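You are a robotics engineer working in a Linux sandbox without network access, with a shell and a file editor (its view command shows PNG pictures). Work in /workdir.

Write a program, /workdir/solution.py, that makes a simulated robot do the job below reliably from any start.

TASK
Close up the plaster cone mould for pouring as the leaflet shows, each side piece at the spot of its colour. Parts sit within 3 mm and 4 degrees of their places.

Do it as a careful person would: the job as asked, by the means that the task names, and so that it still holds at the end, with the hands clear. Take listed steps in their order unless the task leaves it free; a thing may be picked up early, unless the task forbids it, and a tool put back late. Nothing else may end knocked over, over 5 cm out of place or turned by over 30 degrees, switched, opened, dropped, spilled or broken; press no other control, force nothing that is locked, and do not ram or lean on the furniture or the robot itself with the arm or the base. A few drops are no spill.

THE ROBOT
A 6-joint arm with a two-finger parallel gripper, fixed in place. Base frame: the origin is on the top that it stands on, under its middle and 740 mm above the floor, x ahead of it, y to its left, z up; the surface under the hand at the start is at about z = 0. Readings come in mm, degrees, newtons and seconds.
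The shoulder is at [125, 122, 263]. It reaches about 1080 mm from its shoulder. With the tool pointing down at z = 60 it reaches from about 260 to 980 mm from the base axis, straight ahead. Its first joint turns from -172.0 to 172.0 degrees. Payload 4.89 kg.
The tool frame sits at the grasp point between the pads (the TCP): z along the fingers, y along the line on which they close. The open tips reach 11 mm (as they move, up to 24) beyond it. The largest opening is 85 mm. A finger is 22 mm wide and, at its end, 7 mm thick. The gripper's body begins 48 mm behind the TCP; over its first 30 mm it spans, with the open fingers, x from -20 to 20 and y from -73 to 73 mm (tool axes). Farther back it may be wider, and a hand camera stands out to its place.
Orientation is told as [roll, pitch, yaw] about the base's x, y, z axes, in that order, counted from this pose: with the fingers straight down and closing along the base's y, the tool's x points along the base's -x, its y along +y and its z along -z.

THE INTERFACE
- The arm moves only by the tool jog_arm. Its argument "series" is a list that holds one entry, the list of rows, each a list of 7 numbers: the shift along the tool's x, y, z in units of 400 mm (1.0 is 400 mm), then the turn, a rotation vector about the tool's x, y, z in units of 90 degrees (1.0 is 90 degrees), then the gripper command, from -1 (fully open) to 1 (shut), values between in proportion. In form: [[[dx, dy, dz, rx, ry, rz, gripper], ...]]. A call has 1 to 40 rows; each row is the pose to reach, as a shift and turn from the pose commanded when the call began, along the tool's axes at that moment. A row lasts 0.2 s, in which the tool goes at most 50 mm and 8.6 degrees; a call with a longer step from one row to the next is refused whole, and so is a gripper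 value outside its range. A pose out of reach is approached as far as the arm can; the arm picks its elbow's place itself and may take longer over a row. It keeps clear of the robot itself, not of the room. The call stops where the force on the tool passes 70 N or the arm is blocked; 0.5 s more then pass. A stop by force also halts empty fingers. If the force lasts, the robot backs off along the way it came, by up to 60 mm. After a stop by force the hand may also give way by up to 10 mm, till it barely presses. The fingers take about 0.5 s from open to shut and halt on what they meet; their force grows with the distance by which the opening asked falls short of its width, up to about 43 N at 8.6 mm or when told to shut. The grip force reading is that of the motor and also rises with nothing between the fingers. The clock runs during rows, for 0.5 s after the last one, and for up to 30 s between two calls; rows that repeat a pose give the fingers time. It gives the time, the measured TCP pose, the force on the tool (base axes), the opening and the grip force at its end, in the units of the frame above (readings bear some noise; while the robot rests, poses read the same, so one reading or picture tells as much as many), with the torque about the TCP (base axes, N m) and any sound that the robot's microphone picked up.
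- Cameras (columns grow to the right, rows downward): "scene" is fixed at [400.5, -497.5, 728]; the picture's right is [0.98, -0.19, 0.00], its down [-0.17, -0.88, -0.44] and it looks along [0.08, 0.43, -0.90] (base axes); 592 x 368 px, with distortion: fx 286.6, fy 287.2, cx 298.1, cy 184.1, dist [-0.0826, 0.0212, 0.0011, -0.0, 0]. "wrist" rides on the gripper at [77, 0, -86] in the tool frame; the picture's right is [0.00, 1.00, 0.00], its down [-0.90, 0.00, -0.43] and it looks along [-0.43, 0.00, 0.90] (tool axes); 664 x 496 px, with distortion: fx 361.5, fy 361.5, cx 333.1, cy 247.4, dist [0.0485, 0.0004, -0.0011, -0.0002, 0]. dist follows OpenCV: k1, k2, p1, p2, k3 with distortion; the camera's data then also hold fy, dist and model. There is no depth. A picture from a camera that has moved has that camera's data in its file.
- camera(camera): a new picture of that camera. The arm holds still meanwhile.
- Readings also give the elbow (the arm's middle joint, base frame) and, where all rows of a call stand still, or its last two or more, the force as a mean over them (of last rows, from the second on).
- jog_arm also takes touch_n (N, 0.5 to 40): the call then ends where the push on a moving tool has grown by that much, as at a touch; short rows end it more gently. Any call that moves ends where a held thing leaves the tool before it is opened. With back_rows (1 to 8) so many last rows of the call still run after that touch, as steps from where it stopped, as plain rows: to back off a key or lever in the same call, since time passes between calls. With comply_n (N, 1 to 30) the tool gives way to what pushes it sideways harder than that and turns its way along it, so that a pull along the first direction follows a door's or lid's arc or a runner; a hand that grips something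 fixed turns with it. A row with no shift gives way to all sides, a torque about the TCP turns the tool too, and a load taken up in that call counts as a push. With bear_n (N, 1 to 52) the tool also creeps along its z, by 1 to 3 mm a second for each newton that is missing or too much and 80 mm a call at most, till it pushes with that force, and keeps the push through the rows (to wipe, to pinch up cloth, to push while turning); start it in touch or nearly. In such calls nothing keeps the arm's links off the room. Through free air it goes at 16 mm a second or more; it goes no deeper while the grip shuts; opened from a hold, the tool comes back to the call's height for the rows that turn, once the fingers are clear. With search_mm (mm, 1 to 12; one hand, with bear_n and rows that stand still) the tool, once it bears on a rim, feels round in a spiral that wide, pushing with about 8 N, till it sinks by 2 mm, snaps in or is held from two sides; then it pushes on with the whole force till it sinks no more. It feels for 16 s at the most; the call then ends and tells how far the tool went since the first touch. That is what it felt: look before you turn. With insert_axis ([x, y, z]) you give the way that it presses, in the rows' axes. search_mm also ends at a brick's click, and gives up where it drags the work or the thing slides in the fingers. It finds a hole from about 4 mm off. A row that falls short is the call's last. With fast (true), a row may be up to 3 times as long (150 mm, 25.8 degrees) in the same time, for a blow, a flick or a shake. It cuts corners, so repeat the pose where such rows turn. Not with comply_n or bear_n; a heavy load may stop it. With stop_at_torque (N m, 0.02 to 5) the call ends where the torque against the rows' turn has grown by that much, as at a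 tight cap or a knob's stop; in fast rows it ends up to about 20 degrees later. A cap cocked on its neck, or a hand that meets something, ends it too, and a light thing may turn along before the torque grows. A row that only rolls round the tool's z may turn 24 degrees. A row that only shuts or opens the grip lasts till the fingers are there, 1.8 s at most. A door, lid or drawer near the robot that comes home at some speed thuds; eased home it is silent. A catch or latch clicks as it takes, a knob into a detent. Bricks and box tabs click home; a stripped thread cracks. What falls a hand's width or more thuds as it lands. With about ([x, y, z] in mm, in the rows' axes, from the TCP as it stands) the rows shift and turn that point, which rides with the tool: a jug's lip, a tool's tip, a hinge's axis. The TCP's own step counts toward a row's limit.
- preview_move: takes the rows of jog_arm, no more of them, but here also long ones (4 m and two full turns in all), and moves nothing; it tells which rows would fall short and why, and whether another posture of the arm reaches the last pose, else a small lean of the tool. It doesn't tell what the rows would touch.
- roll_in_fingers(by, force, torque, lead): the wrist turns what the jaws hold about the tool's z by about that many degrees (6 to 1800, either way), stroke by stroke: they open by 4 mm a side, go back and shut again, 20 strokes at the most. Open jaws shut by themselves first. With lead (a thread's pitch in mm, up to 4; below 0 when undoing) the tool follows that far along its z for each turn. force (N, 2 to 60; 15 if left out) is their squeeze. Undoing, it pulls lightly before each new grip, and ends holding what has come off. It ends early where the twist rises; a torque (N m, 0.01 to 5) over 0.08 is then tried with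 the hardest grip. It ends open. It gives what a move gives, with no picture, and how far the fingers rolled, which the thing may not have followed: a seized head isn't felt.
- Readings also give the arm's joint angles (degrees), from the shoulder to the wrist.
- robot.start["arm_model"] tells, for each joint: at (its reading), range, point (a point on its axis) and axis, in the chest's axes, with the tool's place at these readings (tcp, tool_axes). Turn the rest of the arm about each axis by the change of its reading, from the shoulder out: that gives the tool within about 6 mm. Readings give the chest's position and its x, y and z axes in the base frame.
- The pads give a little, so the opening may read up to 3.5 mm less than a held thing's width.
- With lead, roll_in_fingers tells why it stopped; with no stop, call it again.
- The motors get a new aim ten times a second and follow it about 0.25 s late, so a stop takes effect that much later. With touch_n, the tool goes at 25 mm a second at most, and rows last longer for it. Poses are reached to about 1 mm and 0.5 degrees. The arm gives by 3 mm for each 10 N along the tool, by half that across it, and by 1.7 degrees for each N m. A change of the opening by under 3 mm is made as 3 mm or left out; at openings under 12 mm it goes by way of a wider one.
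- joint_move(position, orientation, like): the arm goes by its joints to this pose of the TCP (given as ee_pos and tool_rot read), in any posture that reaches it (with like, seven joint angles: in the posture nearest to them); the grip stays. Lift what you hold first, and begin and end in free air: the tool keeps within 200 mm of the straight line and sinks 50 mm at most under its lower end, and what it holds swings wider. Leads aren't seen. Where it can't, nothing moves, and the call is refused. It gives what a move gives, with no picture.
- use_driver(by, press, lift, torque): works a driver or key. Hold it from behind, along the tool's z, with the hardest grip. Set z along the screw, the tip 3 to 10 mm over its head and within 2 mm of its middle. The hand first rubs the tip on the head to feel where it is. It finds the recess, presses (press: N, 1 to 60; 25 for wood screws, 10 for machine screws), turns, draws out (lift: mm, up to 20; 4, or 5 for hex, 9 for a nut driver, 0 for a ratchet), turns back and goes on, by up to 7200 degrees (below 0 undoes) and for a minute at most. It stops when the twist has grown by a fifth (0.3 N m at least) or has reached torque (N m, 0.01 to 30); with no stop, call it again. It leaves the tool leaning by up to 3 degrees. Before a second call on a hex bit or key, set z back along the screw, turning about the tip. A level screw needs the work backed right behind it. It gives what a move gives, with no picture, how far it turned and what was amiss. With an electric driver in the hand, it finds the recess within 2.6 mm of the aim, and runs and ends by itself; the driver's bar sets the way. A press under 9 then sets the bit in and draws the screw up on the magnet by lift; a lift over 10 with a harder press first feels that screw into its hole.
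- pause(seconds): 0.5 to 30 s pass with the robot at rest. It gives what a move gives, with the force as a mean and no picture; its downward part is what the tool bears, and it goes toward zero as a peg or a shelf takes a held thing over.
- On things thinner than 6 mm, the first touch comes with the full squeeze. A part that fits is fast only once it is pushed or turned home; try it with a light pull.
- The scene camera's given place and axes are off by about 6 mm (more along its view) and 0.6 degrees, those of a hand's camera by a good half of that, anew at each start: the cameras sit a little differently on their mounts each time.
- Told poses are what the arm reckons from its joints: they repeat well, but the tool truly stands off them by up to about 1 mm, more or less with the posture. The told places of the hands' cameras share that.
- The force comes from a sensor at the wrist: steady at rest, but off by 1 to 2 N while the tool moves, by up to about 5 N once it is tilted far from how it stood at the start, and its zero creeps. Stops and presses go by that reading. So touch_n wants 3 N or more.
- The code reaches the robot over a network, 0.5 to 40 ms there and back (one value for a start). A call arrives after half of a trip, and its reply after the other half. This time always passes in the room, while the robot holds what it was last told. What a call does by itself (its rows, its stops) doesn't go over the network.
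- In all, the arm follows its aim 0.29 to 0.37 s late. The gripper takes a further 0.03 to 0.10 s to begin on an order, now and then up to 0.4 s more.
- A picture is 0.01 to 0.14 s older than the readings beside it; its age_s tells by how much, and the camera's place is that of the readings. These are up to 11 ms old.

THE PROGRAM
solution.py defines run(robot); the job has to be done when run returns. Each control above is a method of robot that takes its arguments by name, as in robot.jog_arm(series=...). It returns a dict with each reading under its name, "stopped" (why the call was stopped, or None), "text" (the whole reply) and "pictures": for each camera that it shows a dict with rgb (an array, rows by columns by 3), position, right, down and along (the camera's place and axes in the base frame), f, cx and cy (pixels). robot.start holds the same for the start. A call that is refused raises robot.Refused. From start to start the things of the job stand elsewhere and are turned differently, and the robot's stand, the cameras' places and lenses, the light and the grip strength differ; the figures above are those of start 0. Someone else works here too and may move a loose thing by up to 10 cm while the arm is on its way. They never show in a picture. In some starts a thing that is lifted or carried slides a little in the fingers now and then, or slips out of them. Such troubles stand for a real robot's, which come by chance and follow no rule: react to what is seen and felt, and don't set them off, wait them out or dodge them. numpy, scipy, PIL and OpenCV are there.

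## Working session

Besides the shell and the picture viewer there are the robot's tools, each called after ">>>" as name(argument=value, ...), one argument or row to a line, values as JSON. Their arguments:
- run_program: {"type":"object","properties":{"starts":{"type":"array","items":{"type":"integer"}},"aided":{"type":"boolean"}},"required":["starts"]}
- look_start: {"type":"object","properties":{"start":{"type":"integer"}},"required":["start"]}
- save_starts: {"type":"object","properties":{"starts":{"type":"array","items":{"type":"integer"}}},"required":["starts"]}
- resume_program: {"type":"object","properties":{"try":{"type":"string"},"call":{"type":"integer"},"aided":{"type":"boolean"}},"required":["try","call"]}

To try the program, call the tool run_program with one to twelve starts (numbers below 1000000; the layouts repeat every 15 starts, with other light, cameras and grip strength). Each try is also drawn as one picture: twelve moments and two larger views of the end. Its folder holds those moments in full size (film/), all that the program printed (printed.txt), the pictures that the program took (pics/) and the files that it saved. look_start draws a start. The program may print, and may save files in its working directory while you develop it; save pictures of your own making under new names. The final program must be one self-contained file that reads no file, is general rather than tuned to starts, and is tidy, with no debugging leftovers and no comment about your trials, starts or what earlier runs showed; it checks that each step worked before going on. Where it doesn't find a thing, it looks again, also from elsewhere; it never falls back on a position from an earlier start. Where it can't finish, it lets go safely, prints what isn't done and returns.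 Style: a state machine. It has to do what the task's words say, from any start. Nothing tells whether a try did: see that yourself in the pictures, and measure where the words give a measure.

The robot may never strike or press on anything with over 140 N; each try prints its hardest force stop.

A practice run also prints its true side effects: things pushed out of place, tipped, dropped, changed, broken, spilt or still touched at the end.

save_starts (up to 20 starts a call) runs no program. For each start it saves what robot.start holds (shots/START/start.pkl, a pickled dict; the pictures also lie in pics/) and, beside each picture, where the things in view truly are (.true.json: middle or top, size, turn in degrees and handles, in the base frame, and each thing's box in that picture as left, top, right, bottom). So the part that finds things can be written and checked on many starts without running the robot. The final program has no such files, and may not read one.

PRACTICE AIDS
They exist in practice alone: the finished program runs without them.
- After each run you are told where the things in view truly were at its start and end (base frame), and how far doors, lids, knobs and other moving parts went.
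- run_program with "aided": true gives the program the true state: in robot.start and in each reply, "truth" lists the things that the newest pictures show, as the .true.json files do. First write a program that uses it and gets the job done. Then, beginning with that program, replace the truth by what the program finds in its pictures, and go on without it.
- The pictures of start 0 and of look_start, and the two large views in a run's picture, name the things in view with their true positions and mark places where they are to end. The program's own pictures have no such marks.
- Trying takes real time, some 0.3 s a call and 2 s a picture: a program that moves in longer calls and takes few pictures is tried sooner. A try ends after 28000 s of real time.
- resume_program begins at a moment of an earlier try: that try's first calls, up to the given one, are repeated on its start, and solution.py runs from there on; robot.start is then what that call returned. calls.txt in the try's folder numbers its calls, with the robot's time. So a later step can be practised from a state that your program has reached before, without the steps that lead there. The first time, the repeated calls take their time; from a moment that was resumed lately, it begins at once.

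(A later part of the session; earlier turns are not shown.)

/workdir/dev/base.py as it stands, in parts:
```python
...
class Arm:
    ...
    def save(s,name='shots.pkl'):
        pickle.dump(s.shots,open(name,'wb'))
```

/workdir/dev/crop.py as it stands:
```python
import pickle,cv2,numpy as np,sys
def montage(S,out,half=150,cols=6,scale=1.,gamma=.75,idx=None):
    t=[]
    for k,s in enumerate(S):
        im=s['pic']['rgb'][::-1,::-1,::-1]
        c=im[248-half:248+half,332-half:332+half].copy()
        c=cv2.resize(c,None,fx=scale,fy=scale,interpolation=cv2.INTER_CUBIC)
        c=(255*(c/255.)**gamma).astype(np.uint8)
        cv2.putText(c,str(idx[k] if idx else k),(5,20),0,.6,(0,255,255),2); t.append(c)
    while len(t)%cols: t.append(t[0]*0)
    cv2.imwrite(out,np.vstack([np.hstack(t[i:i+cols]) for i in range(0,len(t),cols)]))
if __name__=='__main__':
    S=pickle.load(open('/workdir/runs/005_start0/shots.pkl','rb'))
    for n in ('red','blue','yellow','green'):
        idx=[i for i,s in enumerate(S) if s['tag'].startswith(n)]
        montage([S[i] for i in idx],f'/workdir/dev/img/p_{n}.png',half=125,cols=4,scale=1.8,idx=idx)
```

View /workdir/dev/img/p_green.png

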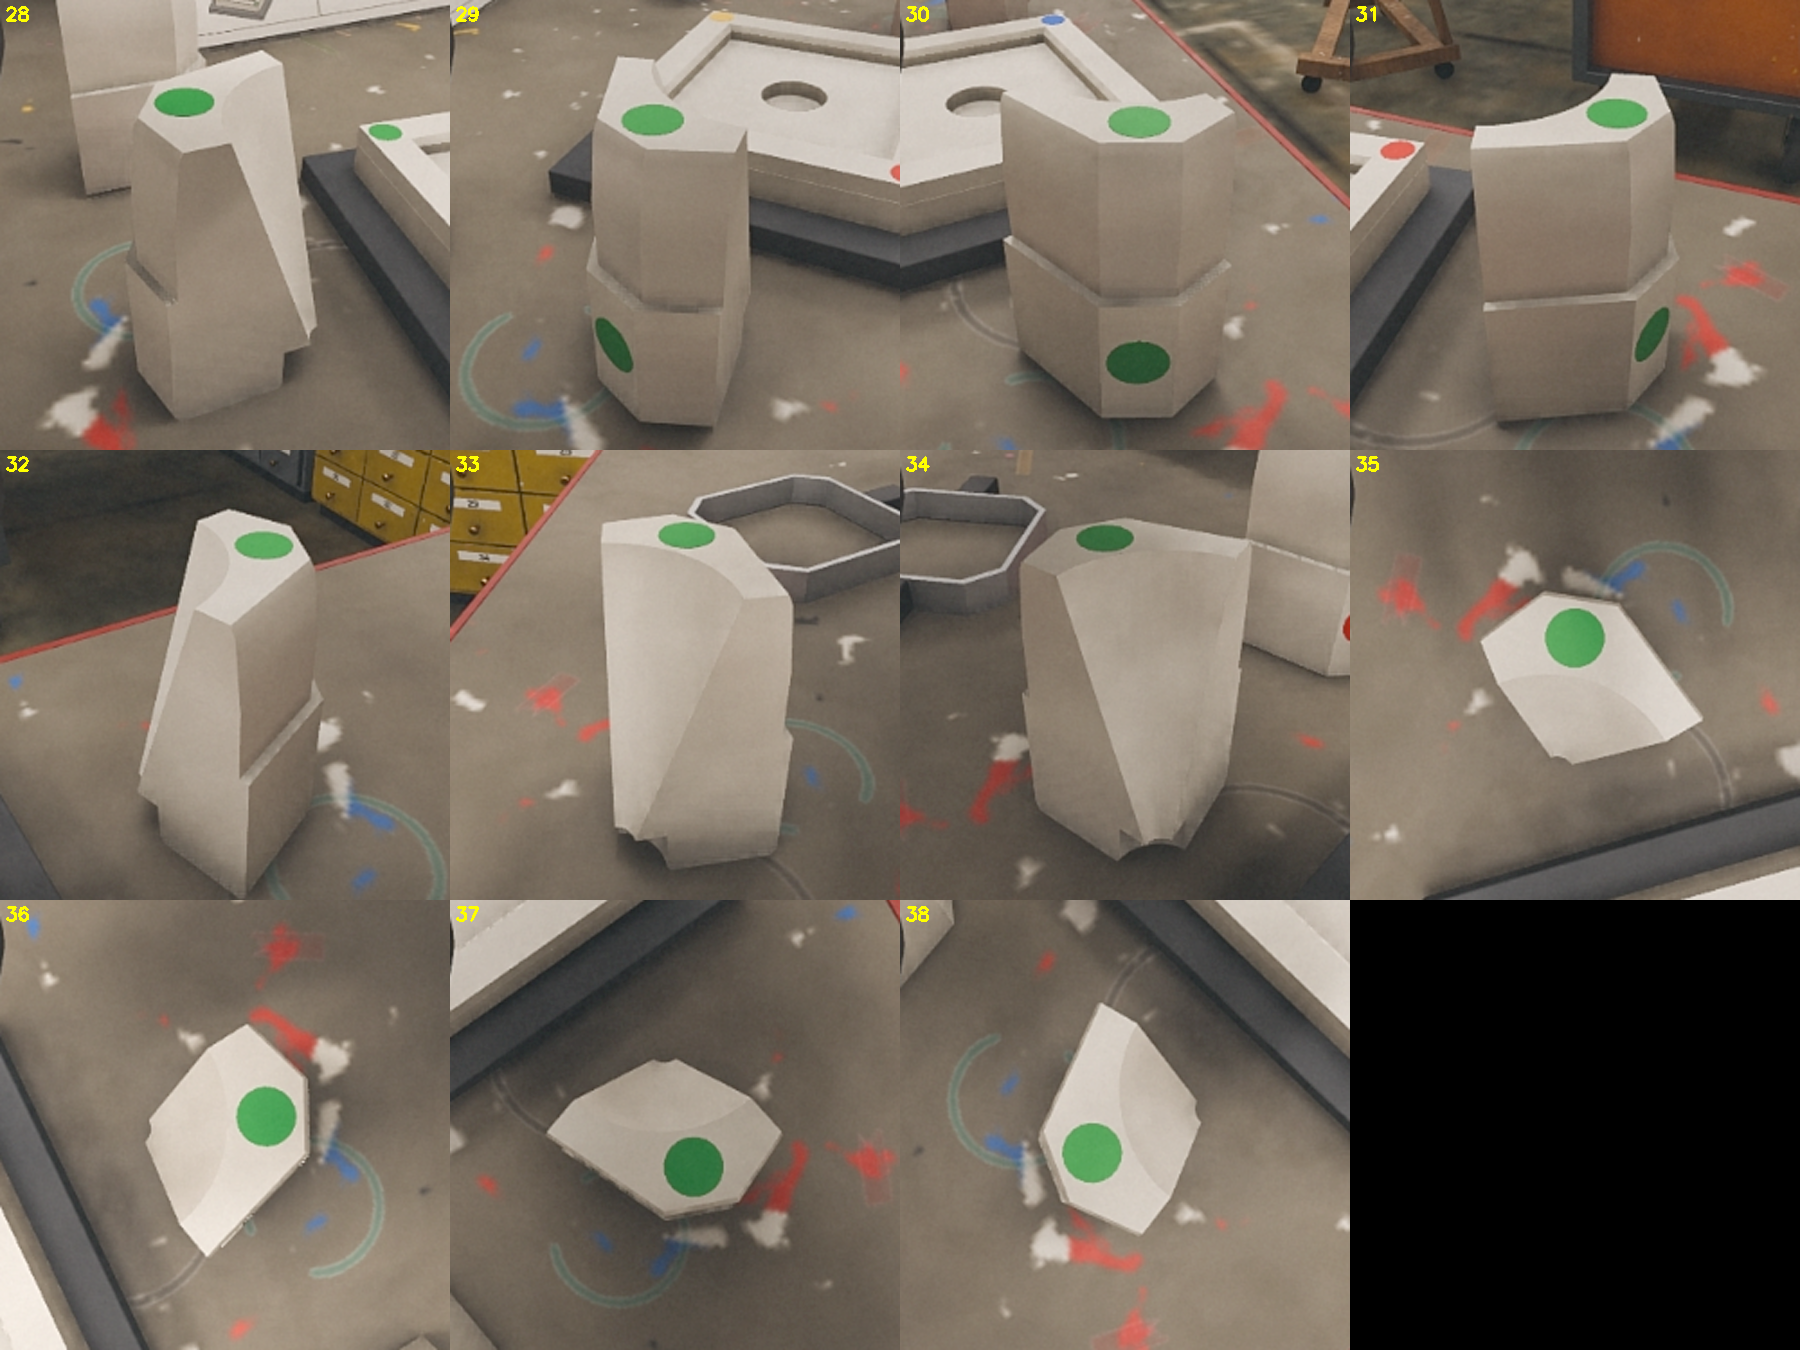

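View /workdir/runs/005_start0/film.png

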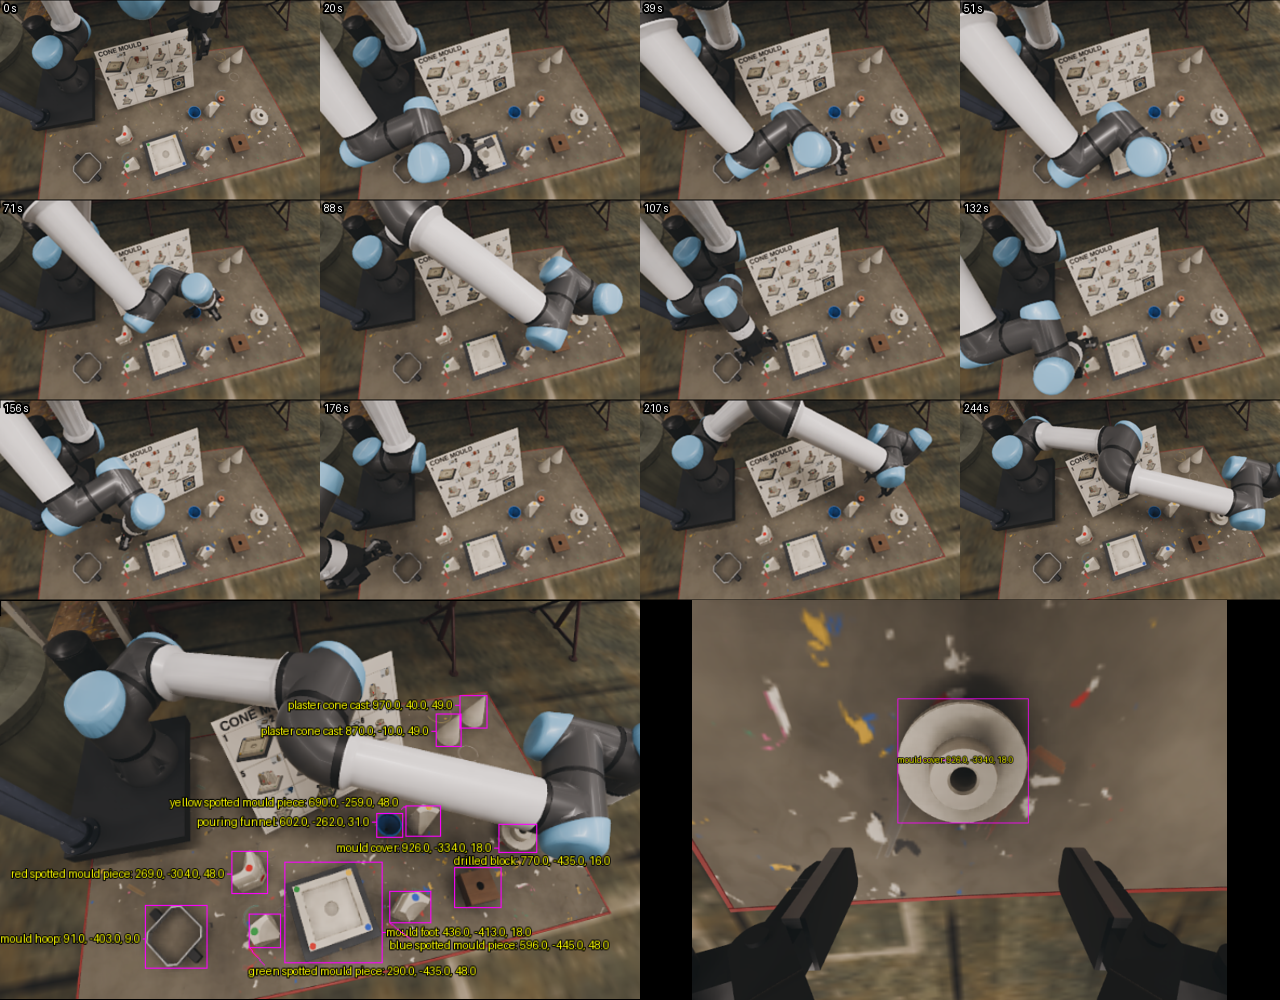

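```bash
cd /workdir; python3 - <<'E'
import sys; sys.path.insert(0,'dev')
from crop import *
S=pickle.load(open('/workdir/runs/005_start0/shots.pkl','rb'))
print([(i,s['tag']) for i,s in enumerate(S) if i==0 or S[i-1]['tag']!=s['tag']],len(S))
idx=[0,1,4,5,50,53,54,55,68,69,70,71]
montage([S[i] for i in idx],'dev/img/z.png',half=200,cols=4,scale=1.15,idx=idx)
idx=[56,57,58,60,62,63,64,66]
montage([S[i] for i in idx],'dev/img/z2.png',half=90,cols=4,scale=2.2,idx=idx)
idx=[7,9,11,15,18,20,22,26,40,42,44,48]
montage([S[i] for i in idx],'dev/img/z3.png',half=125,cols=4,scale=1.6,idx=idx)
E
```

```text
[(0, 'mould foot'), (6, 'blue spotted mould piece'), (17, 'yellow spotted mould piece'), (28, 'green spotted mould piece'), (39, 'red spotted mould piece'), (50, 'mould hoop'), (56, 'pouring funnel'), (62, 'mould tip insert'), (68, 'mould cover')] 73
```

View /workdir/dev/img/z.png

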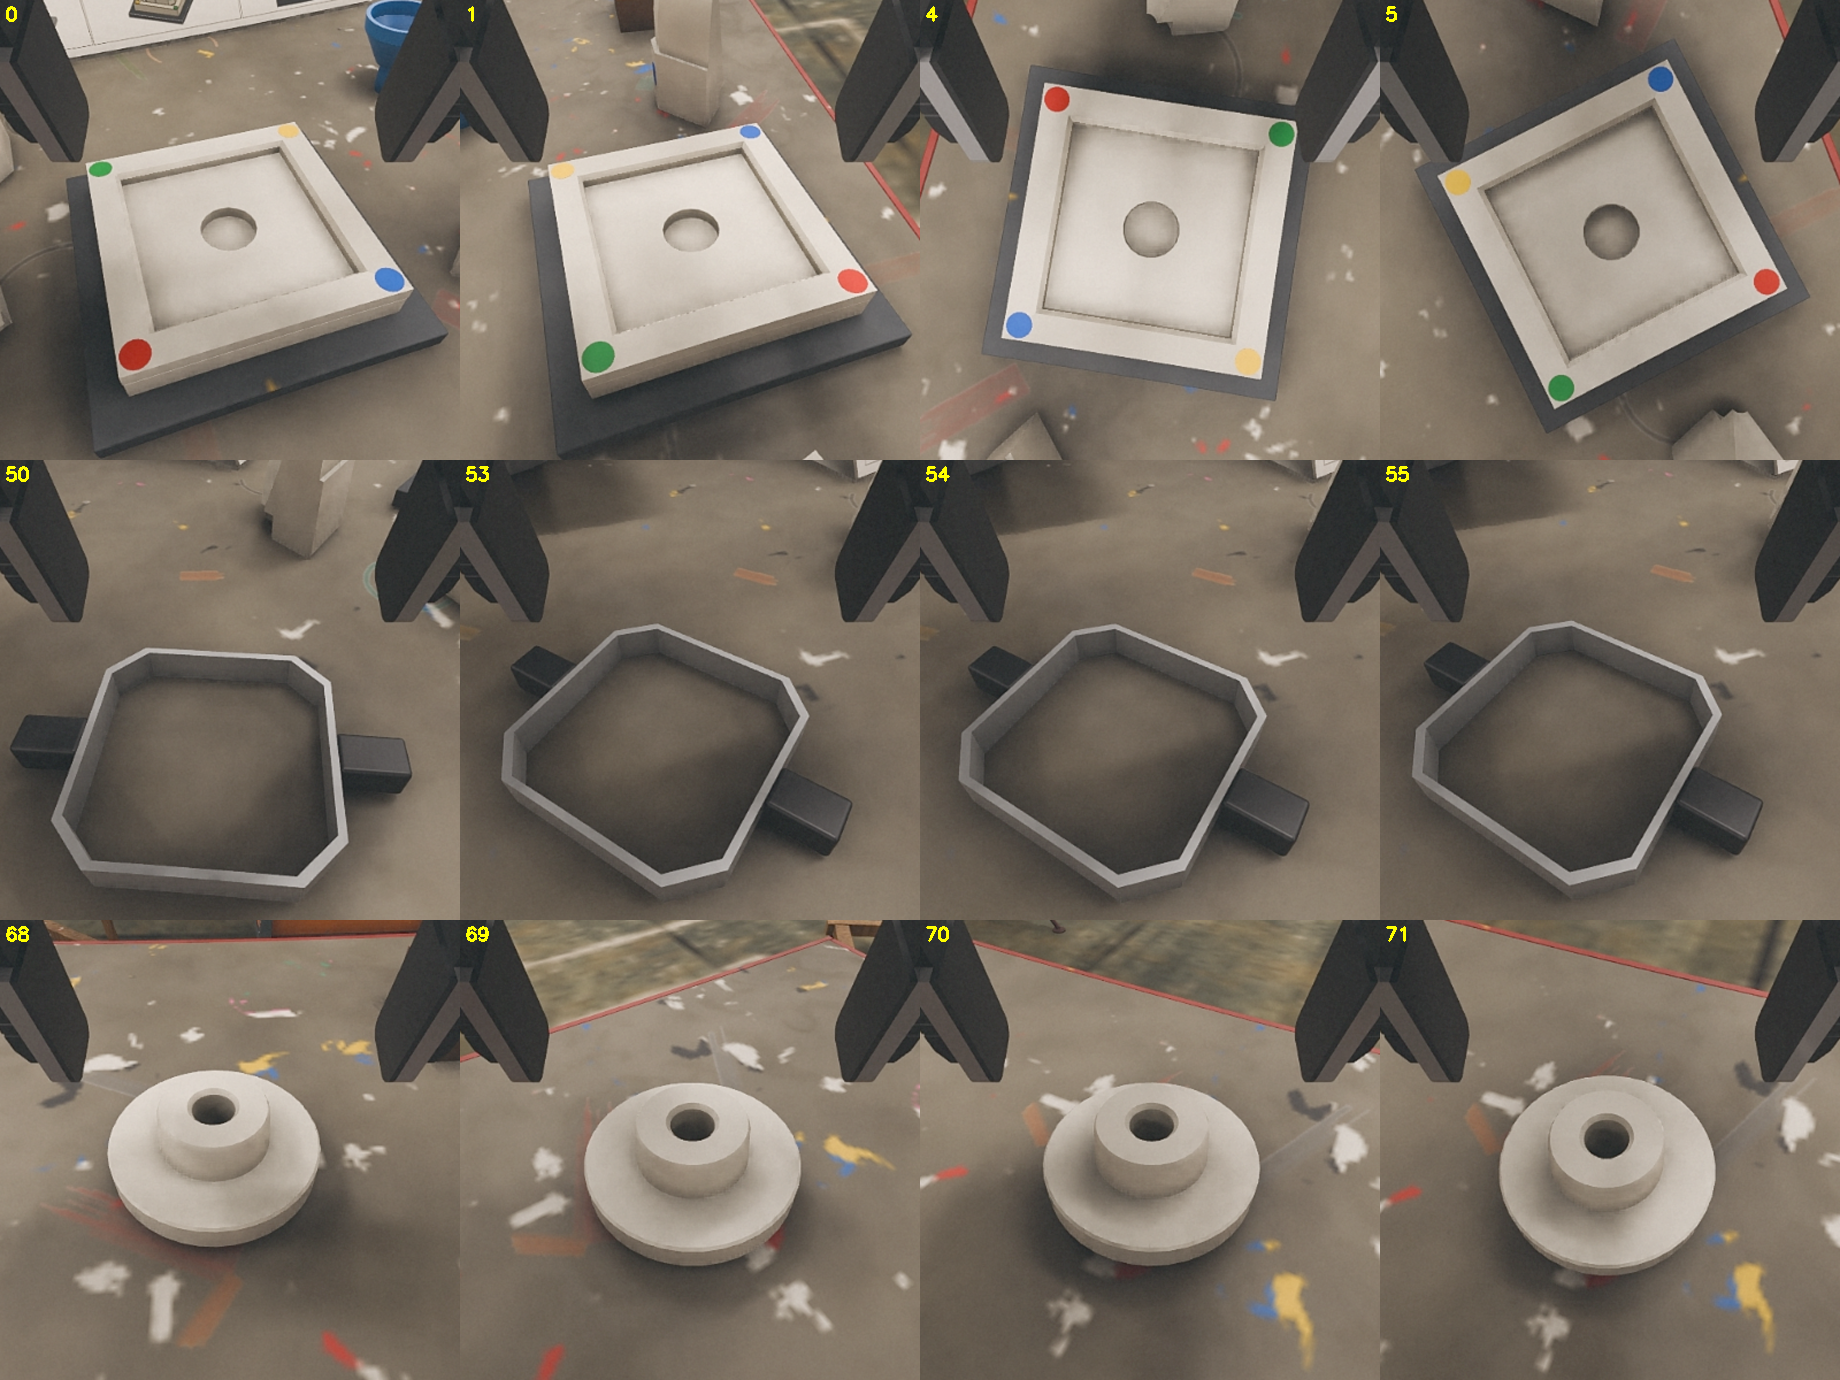

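View /workdir/dev/img/z2.png

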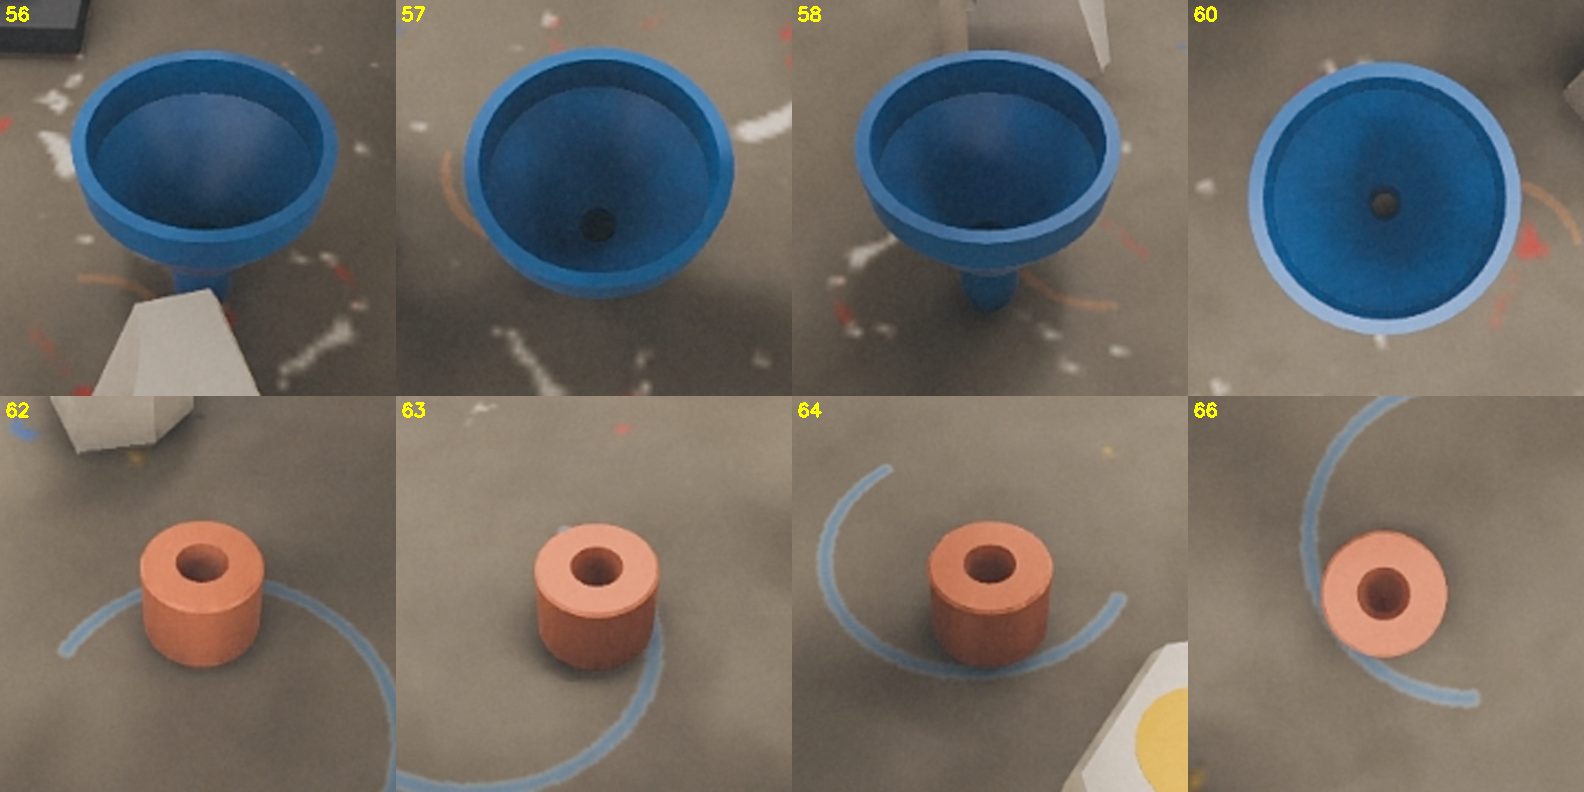

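View /workdir/dev/img/z3.png

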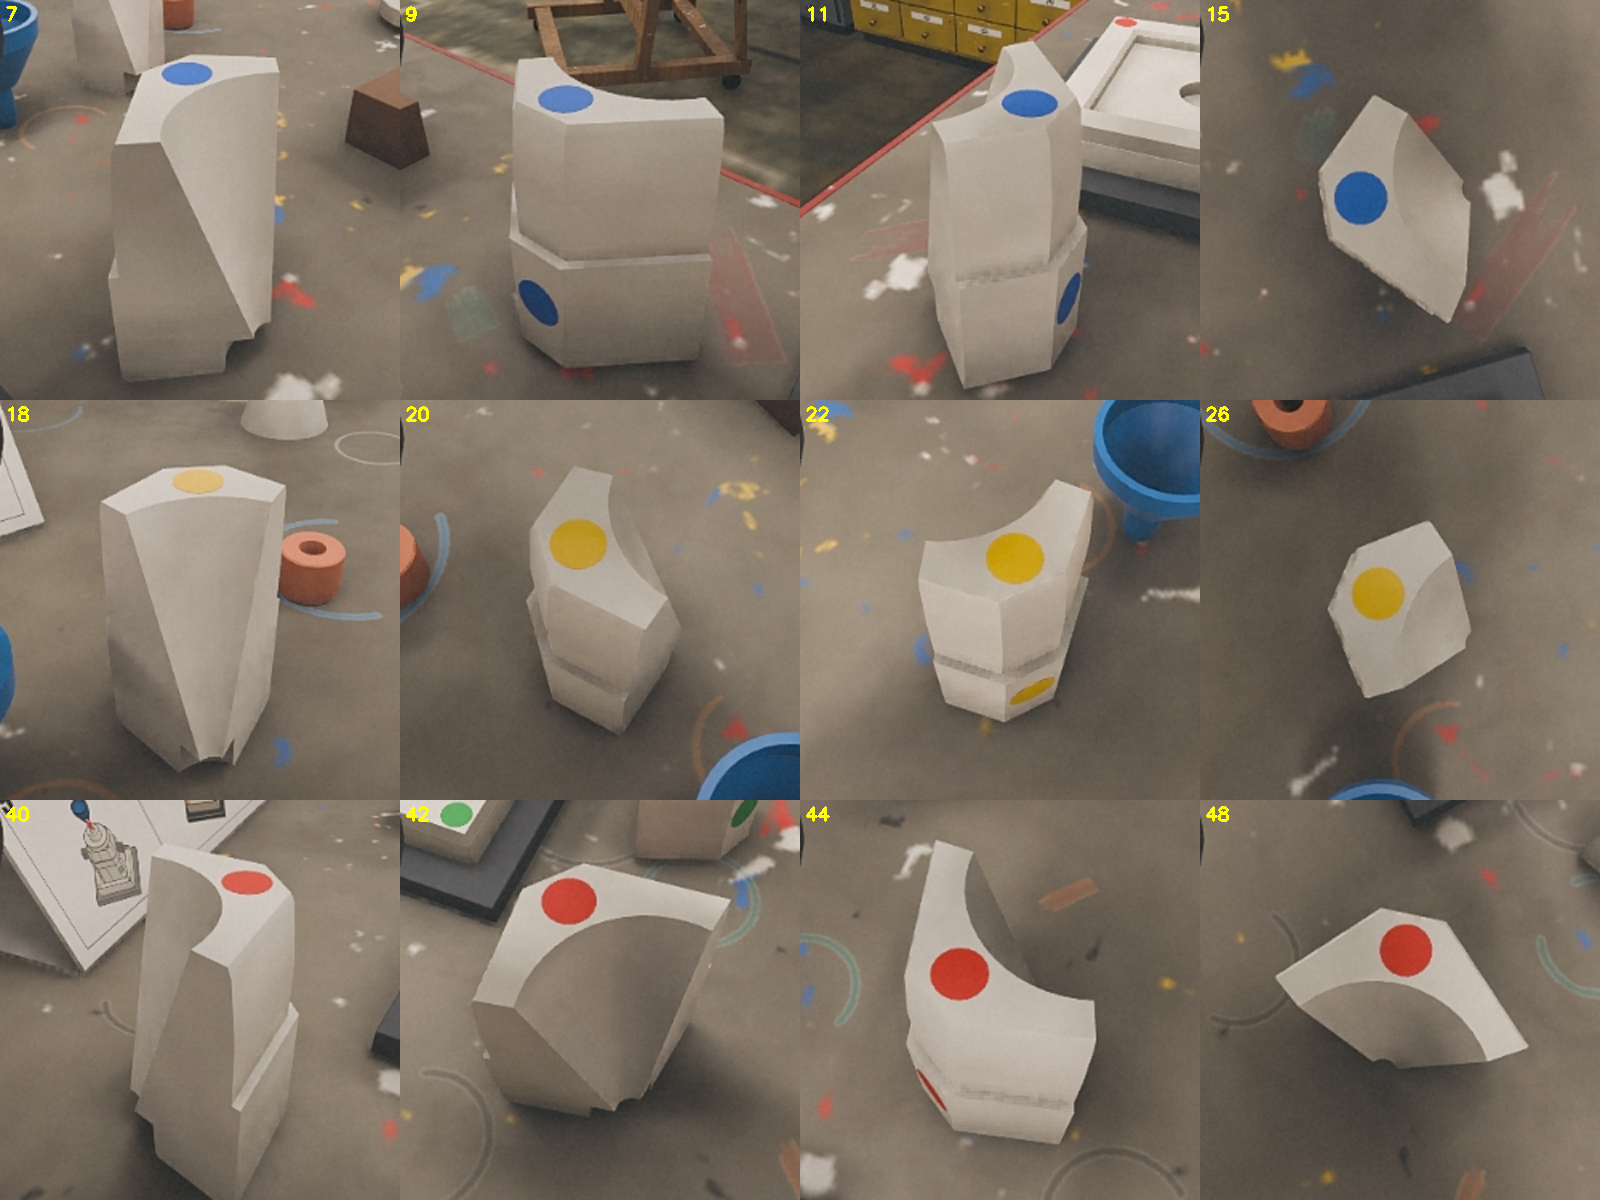

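```bash
cd /workdir; python3 -c "
import numpy,scipy,cv2,PIL;print(numpy.__version__,scipy.__version__,cv2.__version__)
import importlib
for m in ('matplotlib','torch','sklearn','skimage','numba','mujoco'):
    print(m,importlib.util.find_spec(m) is not None)"
cat > dev/cal0.py <<'E'
import pickle,cv2,numpy as np
from scipy.spatial.transform import Rotation as Rot
from scipy.optimize import least_squares
from scipy import ndimage as ndi
S=pickle.load(open('/workdir/runs/005_start0/shots.pkl','rb'))
def cam(p,m):
    R=np.array([p['right'],p['down'],p['along']]).T; u,_,v=np.linalg.svd(R); R=u@v
    return R@Rot.from_rotvec(m[3:6],degrees=True).as_matrix(), p['position']+R@m[:3]
def proj(p,m,X):
    R,t=cam(p,m); c=(X-t)@R; x=c[...,0]/c[...,2]; y=c[...,1]/c[...,2]; k1,k2,p1,p2,k3=p['dist']; r=x*x+y*y
    d=1+k1*r+k2*r*r+k3*r**3
    return np.stack([p['f']*(x*d+2*p1*x*y+p2*(r+2*x*x))+p['cx'],p['fy']*(y*d+p1*(r+2*y*y)+2*p2*x*y)+p['cy']],-1)
def ray(p,m,uv):
    K=np.array([[p['f'],0,p['cx']],[0,p['fy'],p['cy']],[0,0,1]])
    q=cv2.undistortPoints(np.array(uv,float).reshape(-1,1,2),K,np.array(p['dist'])).reshape(-1,2)
    R,t=cam(p,m); return t,np.c_[q,np.ones(len(q))]@R.T
def onz(p,m,uv,z):
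    t,d=ray(p,m,uv); return t+d*((z-t[2])/d[:,2:])
def rect(p,m,o,ex,ey,w,h,s):
    g=np.mgrid[0:h,0:w]/s
    uv=proj(p,m,o+g[1][...,None]*ex+g[0][...,None]*ey).astype(np.float32)
    return cv2.remap(p['rgb'],uv[...,0],uv[...,1],cv2.INTER_CUBIC)[:,:,::-1].copy()
if __name__=='__main__':
    obs=[]
    H={'red':0,'yellow':22,'green':65,'blue':110}
    for i,s in enumerate(S):
        p=s['pic']; rgb=p['rgb']; hsv=cv2.cvtColor(rgb,cv2.COLOR_RGB2HSV).astype(int)
        for c,h in H.items():
            dh=np.abs((hsv[...,0]-h+90)%180-90); mk=(dh<11)&(hsv[...,1]>(95 if c=='yellow' else 80))&(hsv[...,2]>70)
            lab,n=ndi.label(mk)
            for k,sl in enumerate(ndi.find_objects(lab)):
                b=lab==k+1
                if not 150<b.sum()<1500: continue
                ring=ndi.binary_dilation(b,iterations=4)&~ndi.binary_dilation(b,iterations=2)
                core=ndi.binary_erosion(b,iterations=2)
                if core.sum()<20: continue
                y,x=np.nonzero(b); cov=np.cov(x,y); fill=b.sum()/(4*np.pi*np.sqrt(np.linalg.det(cov)))
                if fill<.985: continue
                ch={'red':1,'yellow':2,'green':0,'blue':0}[c]
                bg=np.median(rgb[ring][:,ch]); fg=np.median(rgb[core][:,ch])
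                w=np.clip((bg-rgb[...,ch].astype(float))/(bg-fg),0,1)*ndi.binary_dilation(b,iterations=1); w[core]=1
                cy,cx=ndi.center_of_mass(w)
                obs.append((i,c,cx,cy,w.sum()))
    P={'red':(269,-304),'blue':(596,-445),'yellow':(690,-259),'green':(290,-435)}
    pts={};use=[]
    m=np.zeros(6)
    for i,c,x,y,A in obs:
        a=onz(S[i]['pic'],m,[(x,y)],95)[0]; b=onz(S[i]['pic'],m,[(x,y)],36)[0]
        if np.hypot(*(a[:2]-P[c]))<30 and S[i]['tag'].startswith(c): key=c+'T'; pts.setdefault(key,a)
        elif abs(np.hypot(b[0]-436,b[1]+413)-88)<14 and i<6: key=c+'F'; pts.setdefault(key,b)
        else: continue
        use.append((i,key,x,y))
    keys=list(pts); print(len(use),keys)
    def res(v):
        return np.concatenate([proj(S[i]['pic'],v[:6],v[6+3*keys.index(k):9+3*keys.index(k)])-(x,y) for i,k,x,y in use])
    r=least_squares(res,np.r_[m,np.concatenate([pts[k] for k in keys])],loss='soft_l1',f_scale=.5)
    print(r.x[:6].round(3),np.sqrt(np.mean(r.fun**2)),np.median(np.abs(r.fun)))
    for j,k in enumerate(keys): print(k,r.x[6+3*j:9+3*j].round(2))
    np.save('/workdir/dev/m0.npy',r.x[:6])
E
python3 dev/cal0.py
```

```text
2.3.5 1.16.1 4.12.0
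matplotlib False
torch False
sklearn False
skimage False
numba False
mujoco True
65 ['redF', 'greenF', 'blueF', 'yellowF', 'blueT', 'yellowT', 'greenT', 'redT']
[  0.939   1.316 -20.53    0.224   0.113   0.094] 0.2449384064710284 0.1400278755215254
redF [ 377.56 -485.46   37.41]
greenF [ 362.8  -355.91   37.41]
blueF [ 507.33 -470.81   37.28]
yellowF [ 492.51 -341.27   37.09]
blueT [ 599.77 -433.21   99.51]
yellowT [ 691.93 -251.97   99.39]
greenT [ 278.67 -434.57   99.52]
redT [ 283.6  -311.16   99.38]
```

```bash
cd /workdir; cat > dev/cal1.py <<'E'
from cal0 import *
sift=cv2.SIFT_create(contrastThreshold=.02)
F=[]
for s in S:
    g=cv2.cvtColor(s['pic']['rgb'],cv2.COLOR_RGB2GRAY); k,d=sift.detectAndCompute(g,None)
    uv=np.array([x.pt for x in k])-0.25; F.append((uv,d,onz(s['pic'],np.zeros(6),uv,0)))
M=[]
bf=cv2.BFMatcher()
for i in range(len(S)-3):
    for j in range(i+1,min(i+9,len(S)-3)):
        mm=[a for a,b in bf.knnMatch(F[i][1],F[j][1],k=2) if a.distance<.7*b.distance]
        ok=[(a.queryIdx,a.trainIdx) for a in mm if np.linalg.norm(F[i][2][a.queryIdx]-F[j][2][a.trainIdx])<12 and np.linalg.norm(F[i][2][a.queryIdx]-S[i]['pic']['position'])<450 and np.linalg.norm(F[i][2][a.queryIdx]-S[j]['pic']['position'])<450 and np.linalg.norm(F[i][0][a.queryIdx]-F[j][0][a.trainIdx])>15]
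        if len(ok)>4: ok=np.array(ok); M.append((i,j,F[i][0][ok[:,0]],F[j][0][ok[:,1]]))
print(len(M),sum(len(x[2]) for x in M))
for free in (0,1):
    def res(v):
        out=[]
        for i,j,a,b in M:
            pi,pj=dict(S[i]['pic']),dict(S[j]['pic'])
            if free:
                for p in (pi,pj): p['f']*=1+v[7]/100; p['fy']*=1+v[7]/100
            out.append((onz(pi,v,a,v[6])-onz(pj,v,b,v[6]))[:,:2].ravel())
        return np.concatenate(out)
    r=least_squares(res,np.zeros(7+free),loss='cauchy',f_scale=.4,diff_step=None)
    print(r.x.round(3),np.median(np.abs(r.fun)))
    if not free: np.save('/workdir/dev/m0.npy',r.x[:6])
E
cd dev; python3 cal1.py
```

```text
231 4709
[ 0.816  0.805 -1.14   0.135  0.119  0.024  0.225] 0.2600432722293391
[ 0.815  0.771 -1.388  0.128  0.119  0.024  0.198  0.118] 0.2607567146501708
```

```bash
cd /workdir/dev; sed -i 's/^    r=least_squares(res,np.r_\[m,np.concatenate(\[pts\[k\] for k in keys\])\],loss=.soft_l1.,f_scale=.5)/    m=np.load("m0.npy"); r=least_squares(lambda v:res(np.r_[m,v]),np.concatenate([pts[k] for k in keys]),loss="soft_l1",f_scale=.5); r.x=np.r_[m,r.x]/; s/^    np.save.*//' cal0.py; python3 cal0.py
cat > r1.py <<'E'
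from cal0 import *
m=np.load('m0.npy')
def rzv(a): a=np.radians(a); return np.array([np.cos(a),np.sin(a),0])
T={'red':((269,-304),-79,48),'blue':((596,-445),-45,15),'yellow':((690,-259),-152,26),'green':((290,-435),-153,36)}
t=[]
for c,(xy,yaw,i) in T.items():
    ex=rzv(yaw); ey=-rzv(yaw+90); s=6
    im=rect(S[i]['pic'],m,np.array([*xy,95.2])-40*ex-40*ey,ex,ey,80*s,80*s,s)
    for k in range(0,81,10):
        for l in range(0,81,10): cv2.circle(im,(k*s,l*s),1 if (k,l)!=(40,40) else 3,(255,0,255),-1)
    t.append(im)
cv2.imwrite('img/z.png',np.hstack(t))
E
python3 r1.py
```

```text
65 ['redF', 'greenF', 'blueF', 'yellowF', 'blueT', 'yellowT', 'greenT', 'redT']
[ 0.816  0.805 -1.14   0.135  0.119  0.024] 0.2629072046374172 0.16326458148947154
redF [ 382.16 -479.97   36.45]
greenF [ 368.38 -360.43   36.38]
blueF [ 501.89 -466.29   36.31]
yellowF [ 488.05 -346.77   36.11]
blueT [ 599.42 -434.28   95.21]
yellowT [ 691.74 -252.61   95.15]
greenT [ 279.68 -434.67   95.3 ]
redT [ 282.31 -310.48   95.2 ]
```

View /workdir/dev/img/z.png

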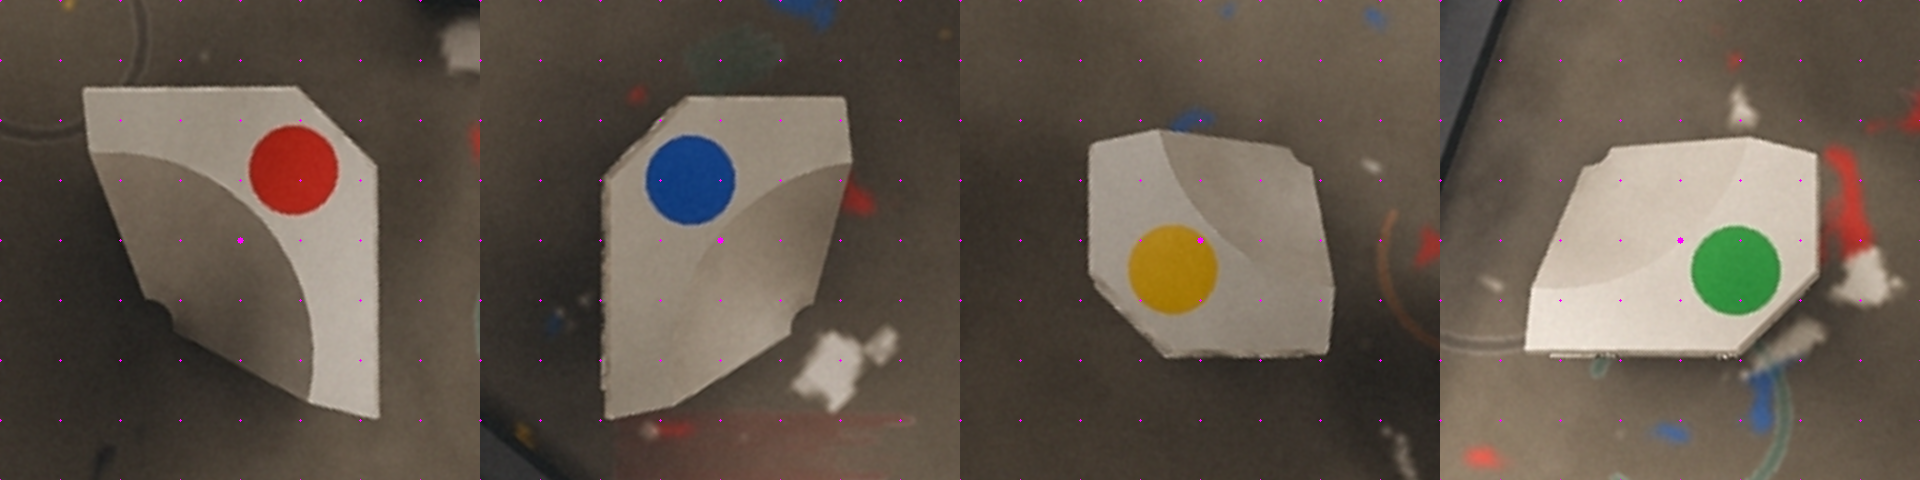

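```bash
cd /workdir/dev; cat > r2.py <<'E'
from cal0 import *
m=np.load('m0.npy')
def rzv(a): a=np.radians(a); return np.array([np.cos(a),np.sin(a),0])
t=[]
for spot,yaw,loc,ang,i in (((279.68,-434.67),-153,(30.4,-30.4),264.5,33),((279.68,-434.67),-153,(30.4,-30.4),347,28),((599.42,-434.28),-45,(-30.4,30.4),96,7),((282.31,-310.48),-79,(30.4,30.4),96,40)):
    o=np.array([*spot,0])-loc[0]*rzv(yaw)-loc[1]*rzv(yaw+90); s=8; ex=rzv(yaw+ang); ez=np.array([0,0,1.])
    im=rect(S[i]['pic'],m,o+100*ez,ex,-ez,60*s,105*s,s); im=np.clip((im.astype(float)-40)*1.7,0,255).astype(np.uint8)
    for k in range(0,61,5):
        for l in range(0,105,5): cv2.circle(im,(k*s,l*s),2 if k%10==0 and l%10==0 else 1,(255,0,255),-1)
    t.append(im)
cv2.imwrite('img/z.png',np.hstack(t))
E
python3 r2.py
```

```text
(no output)
```

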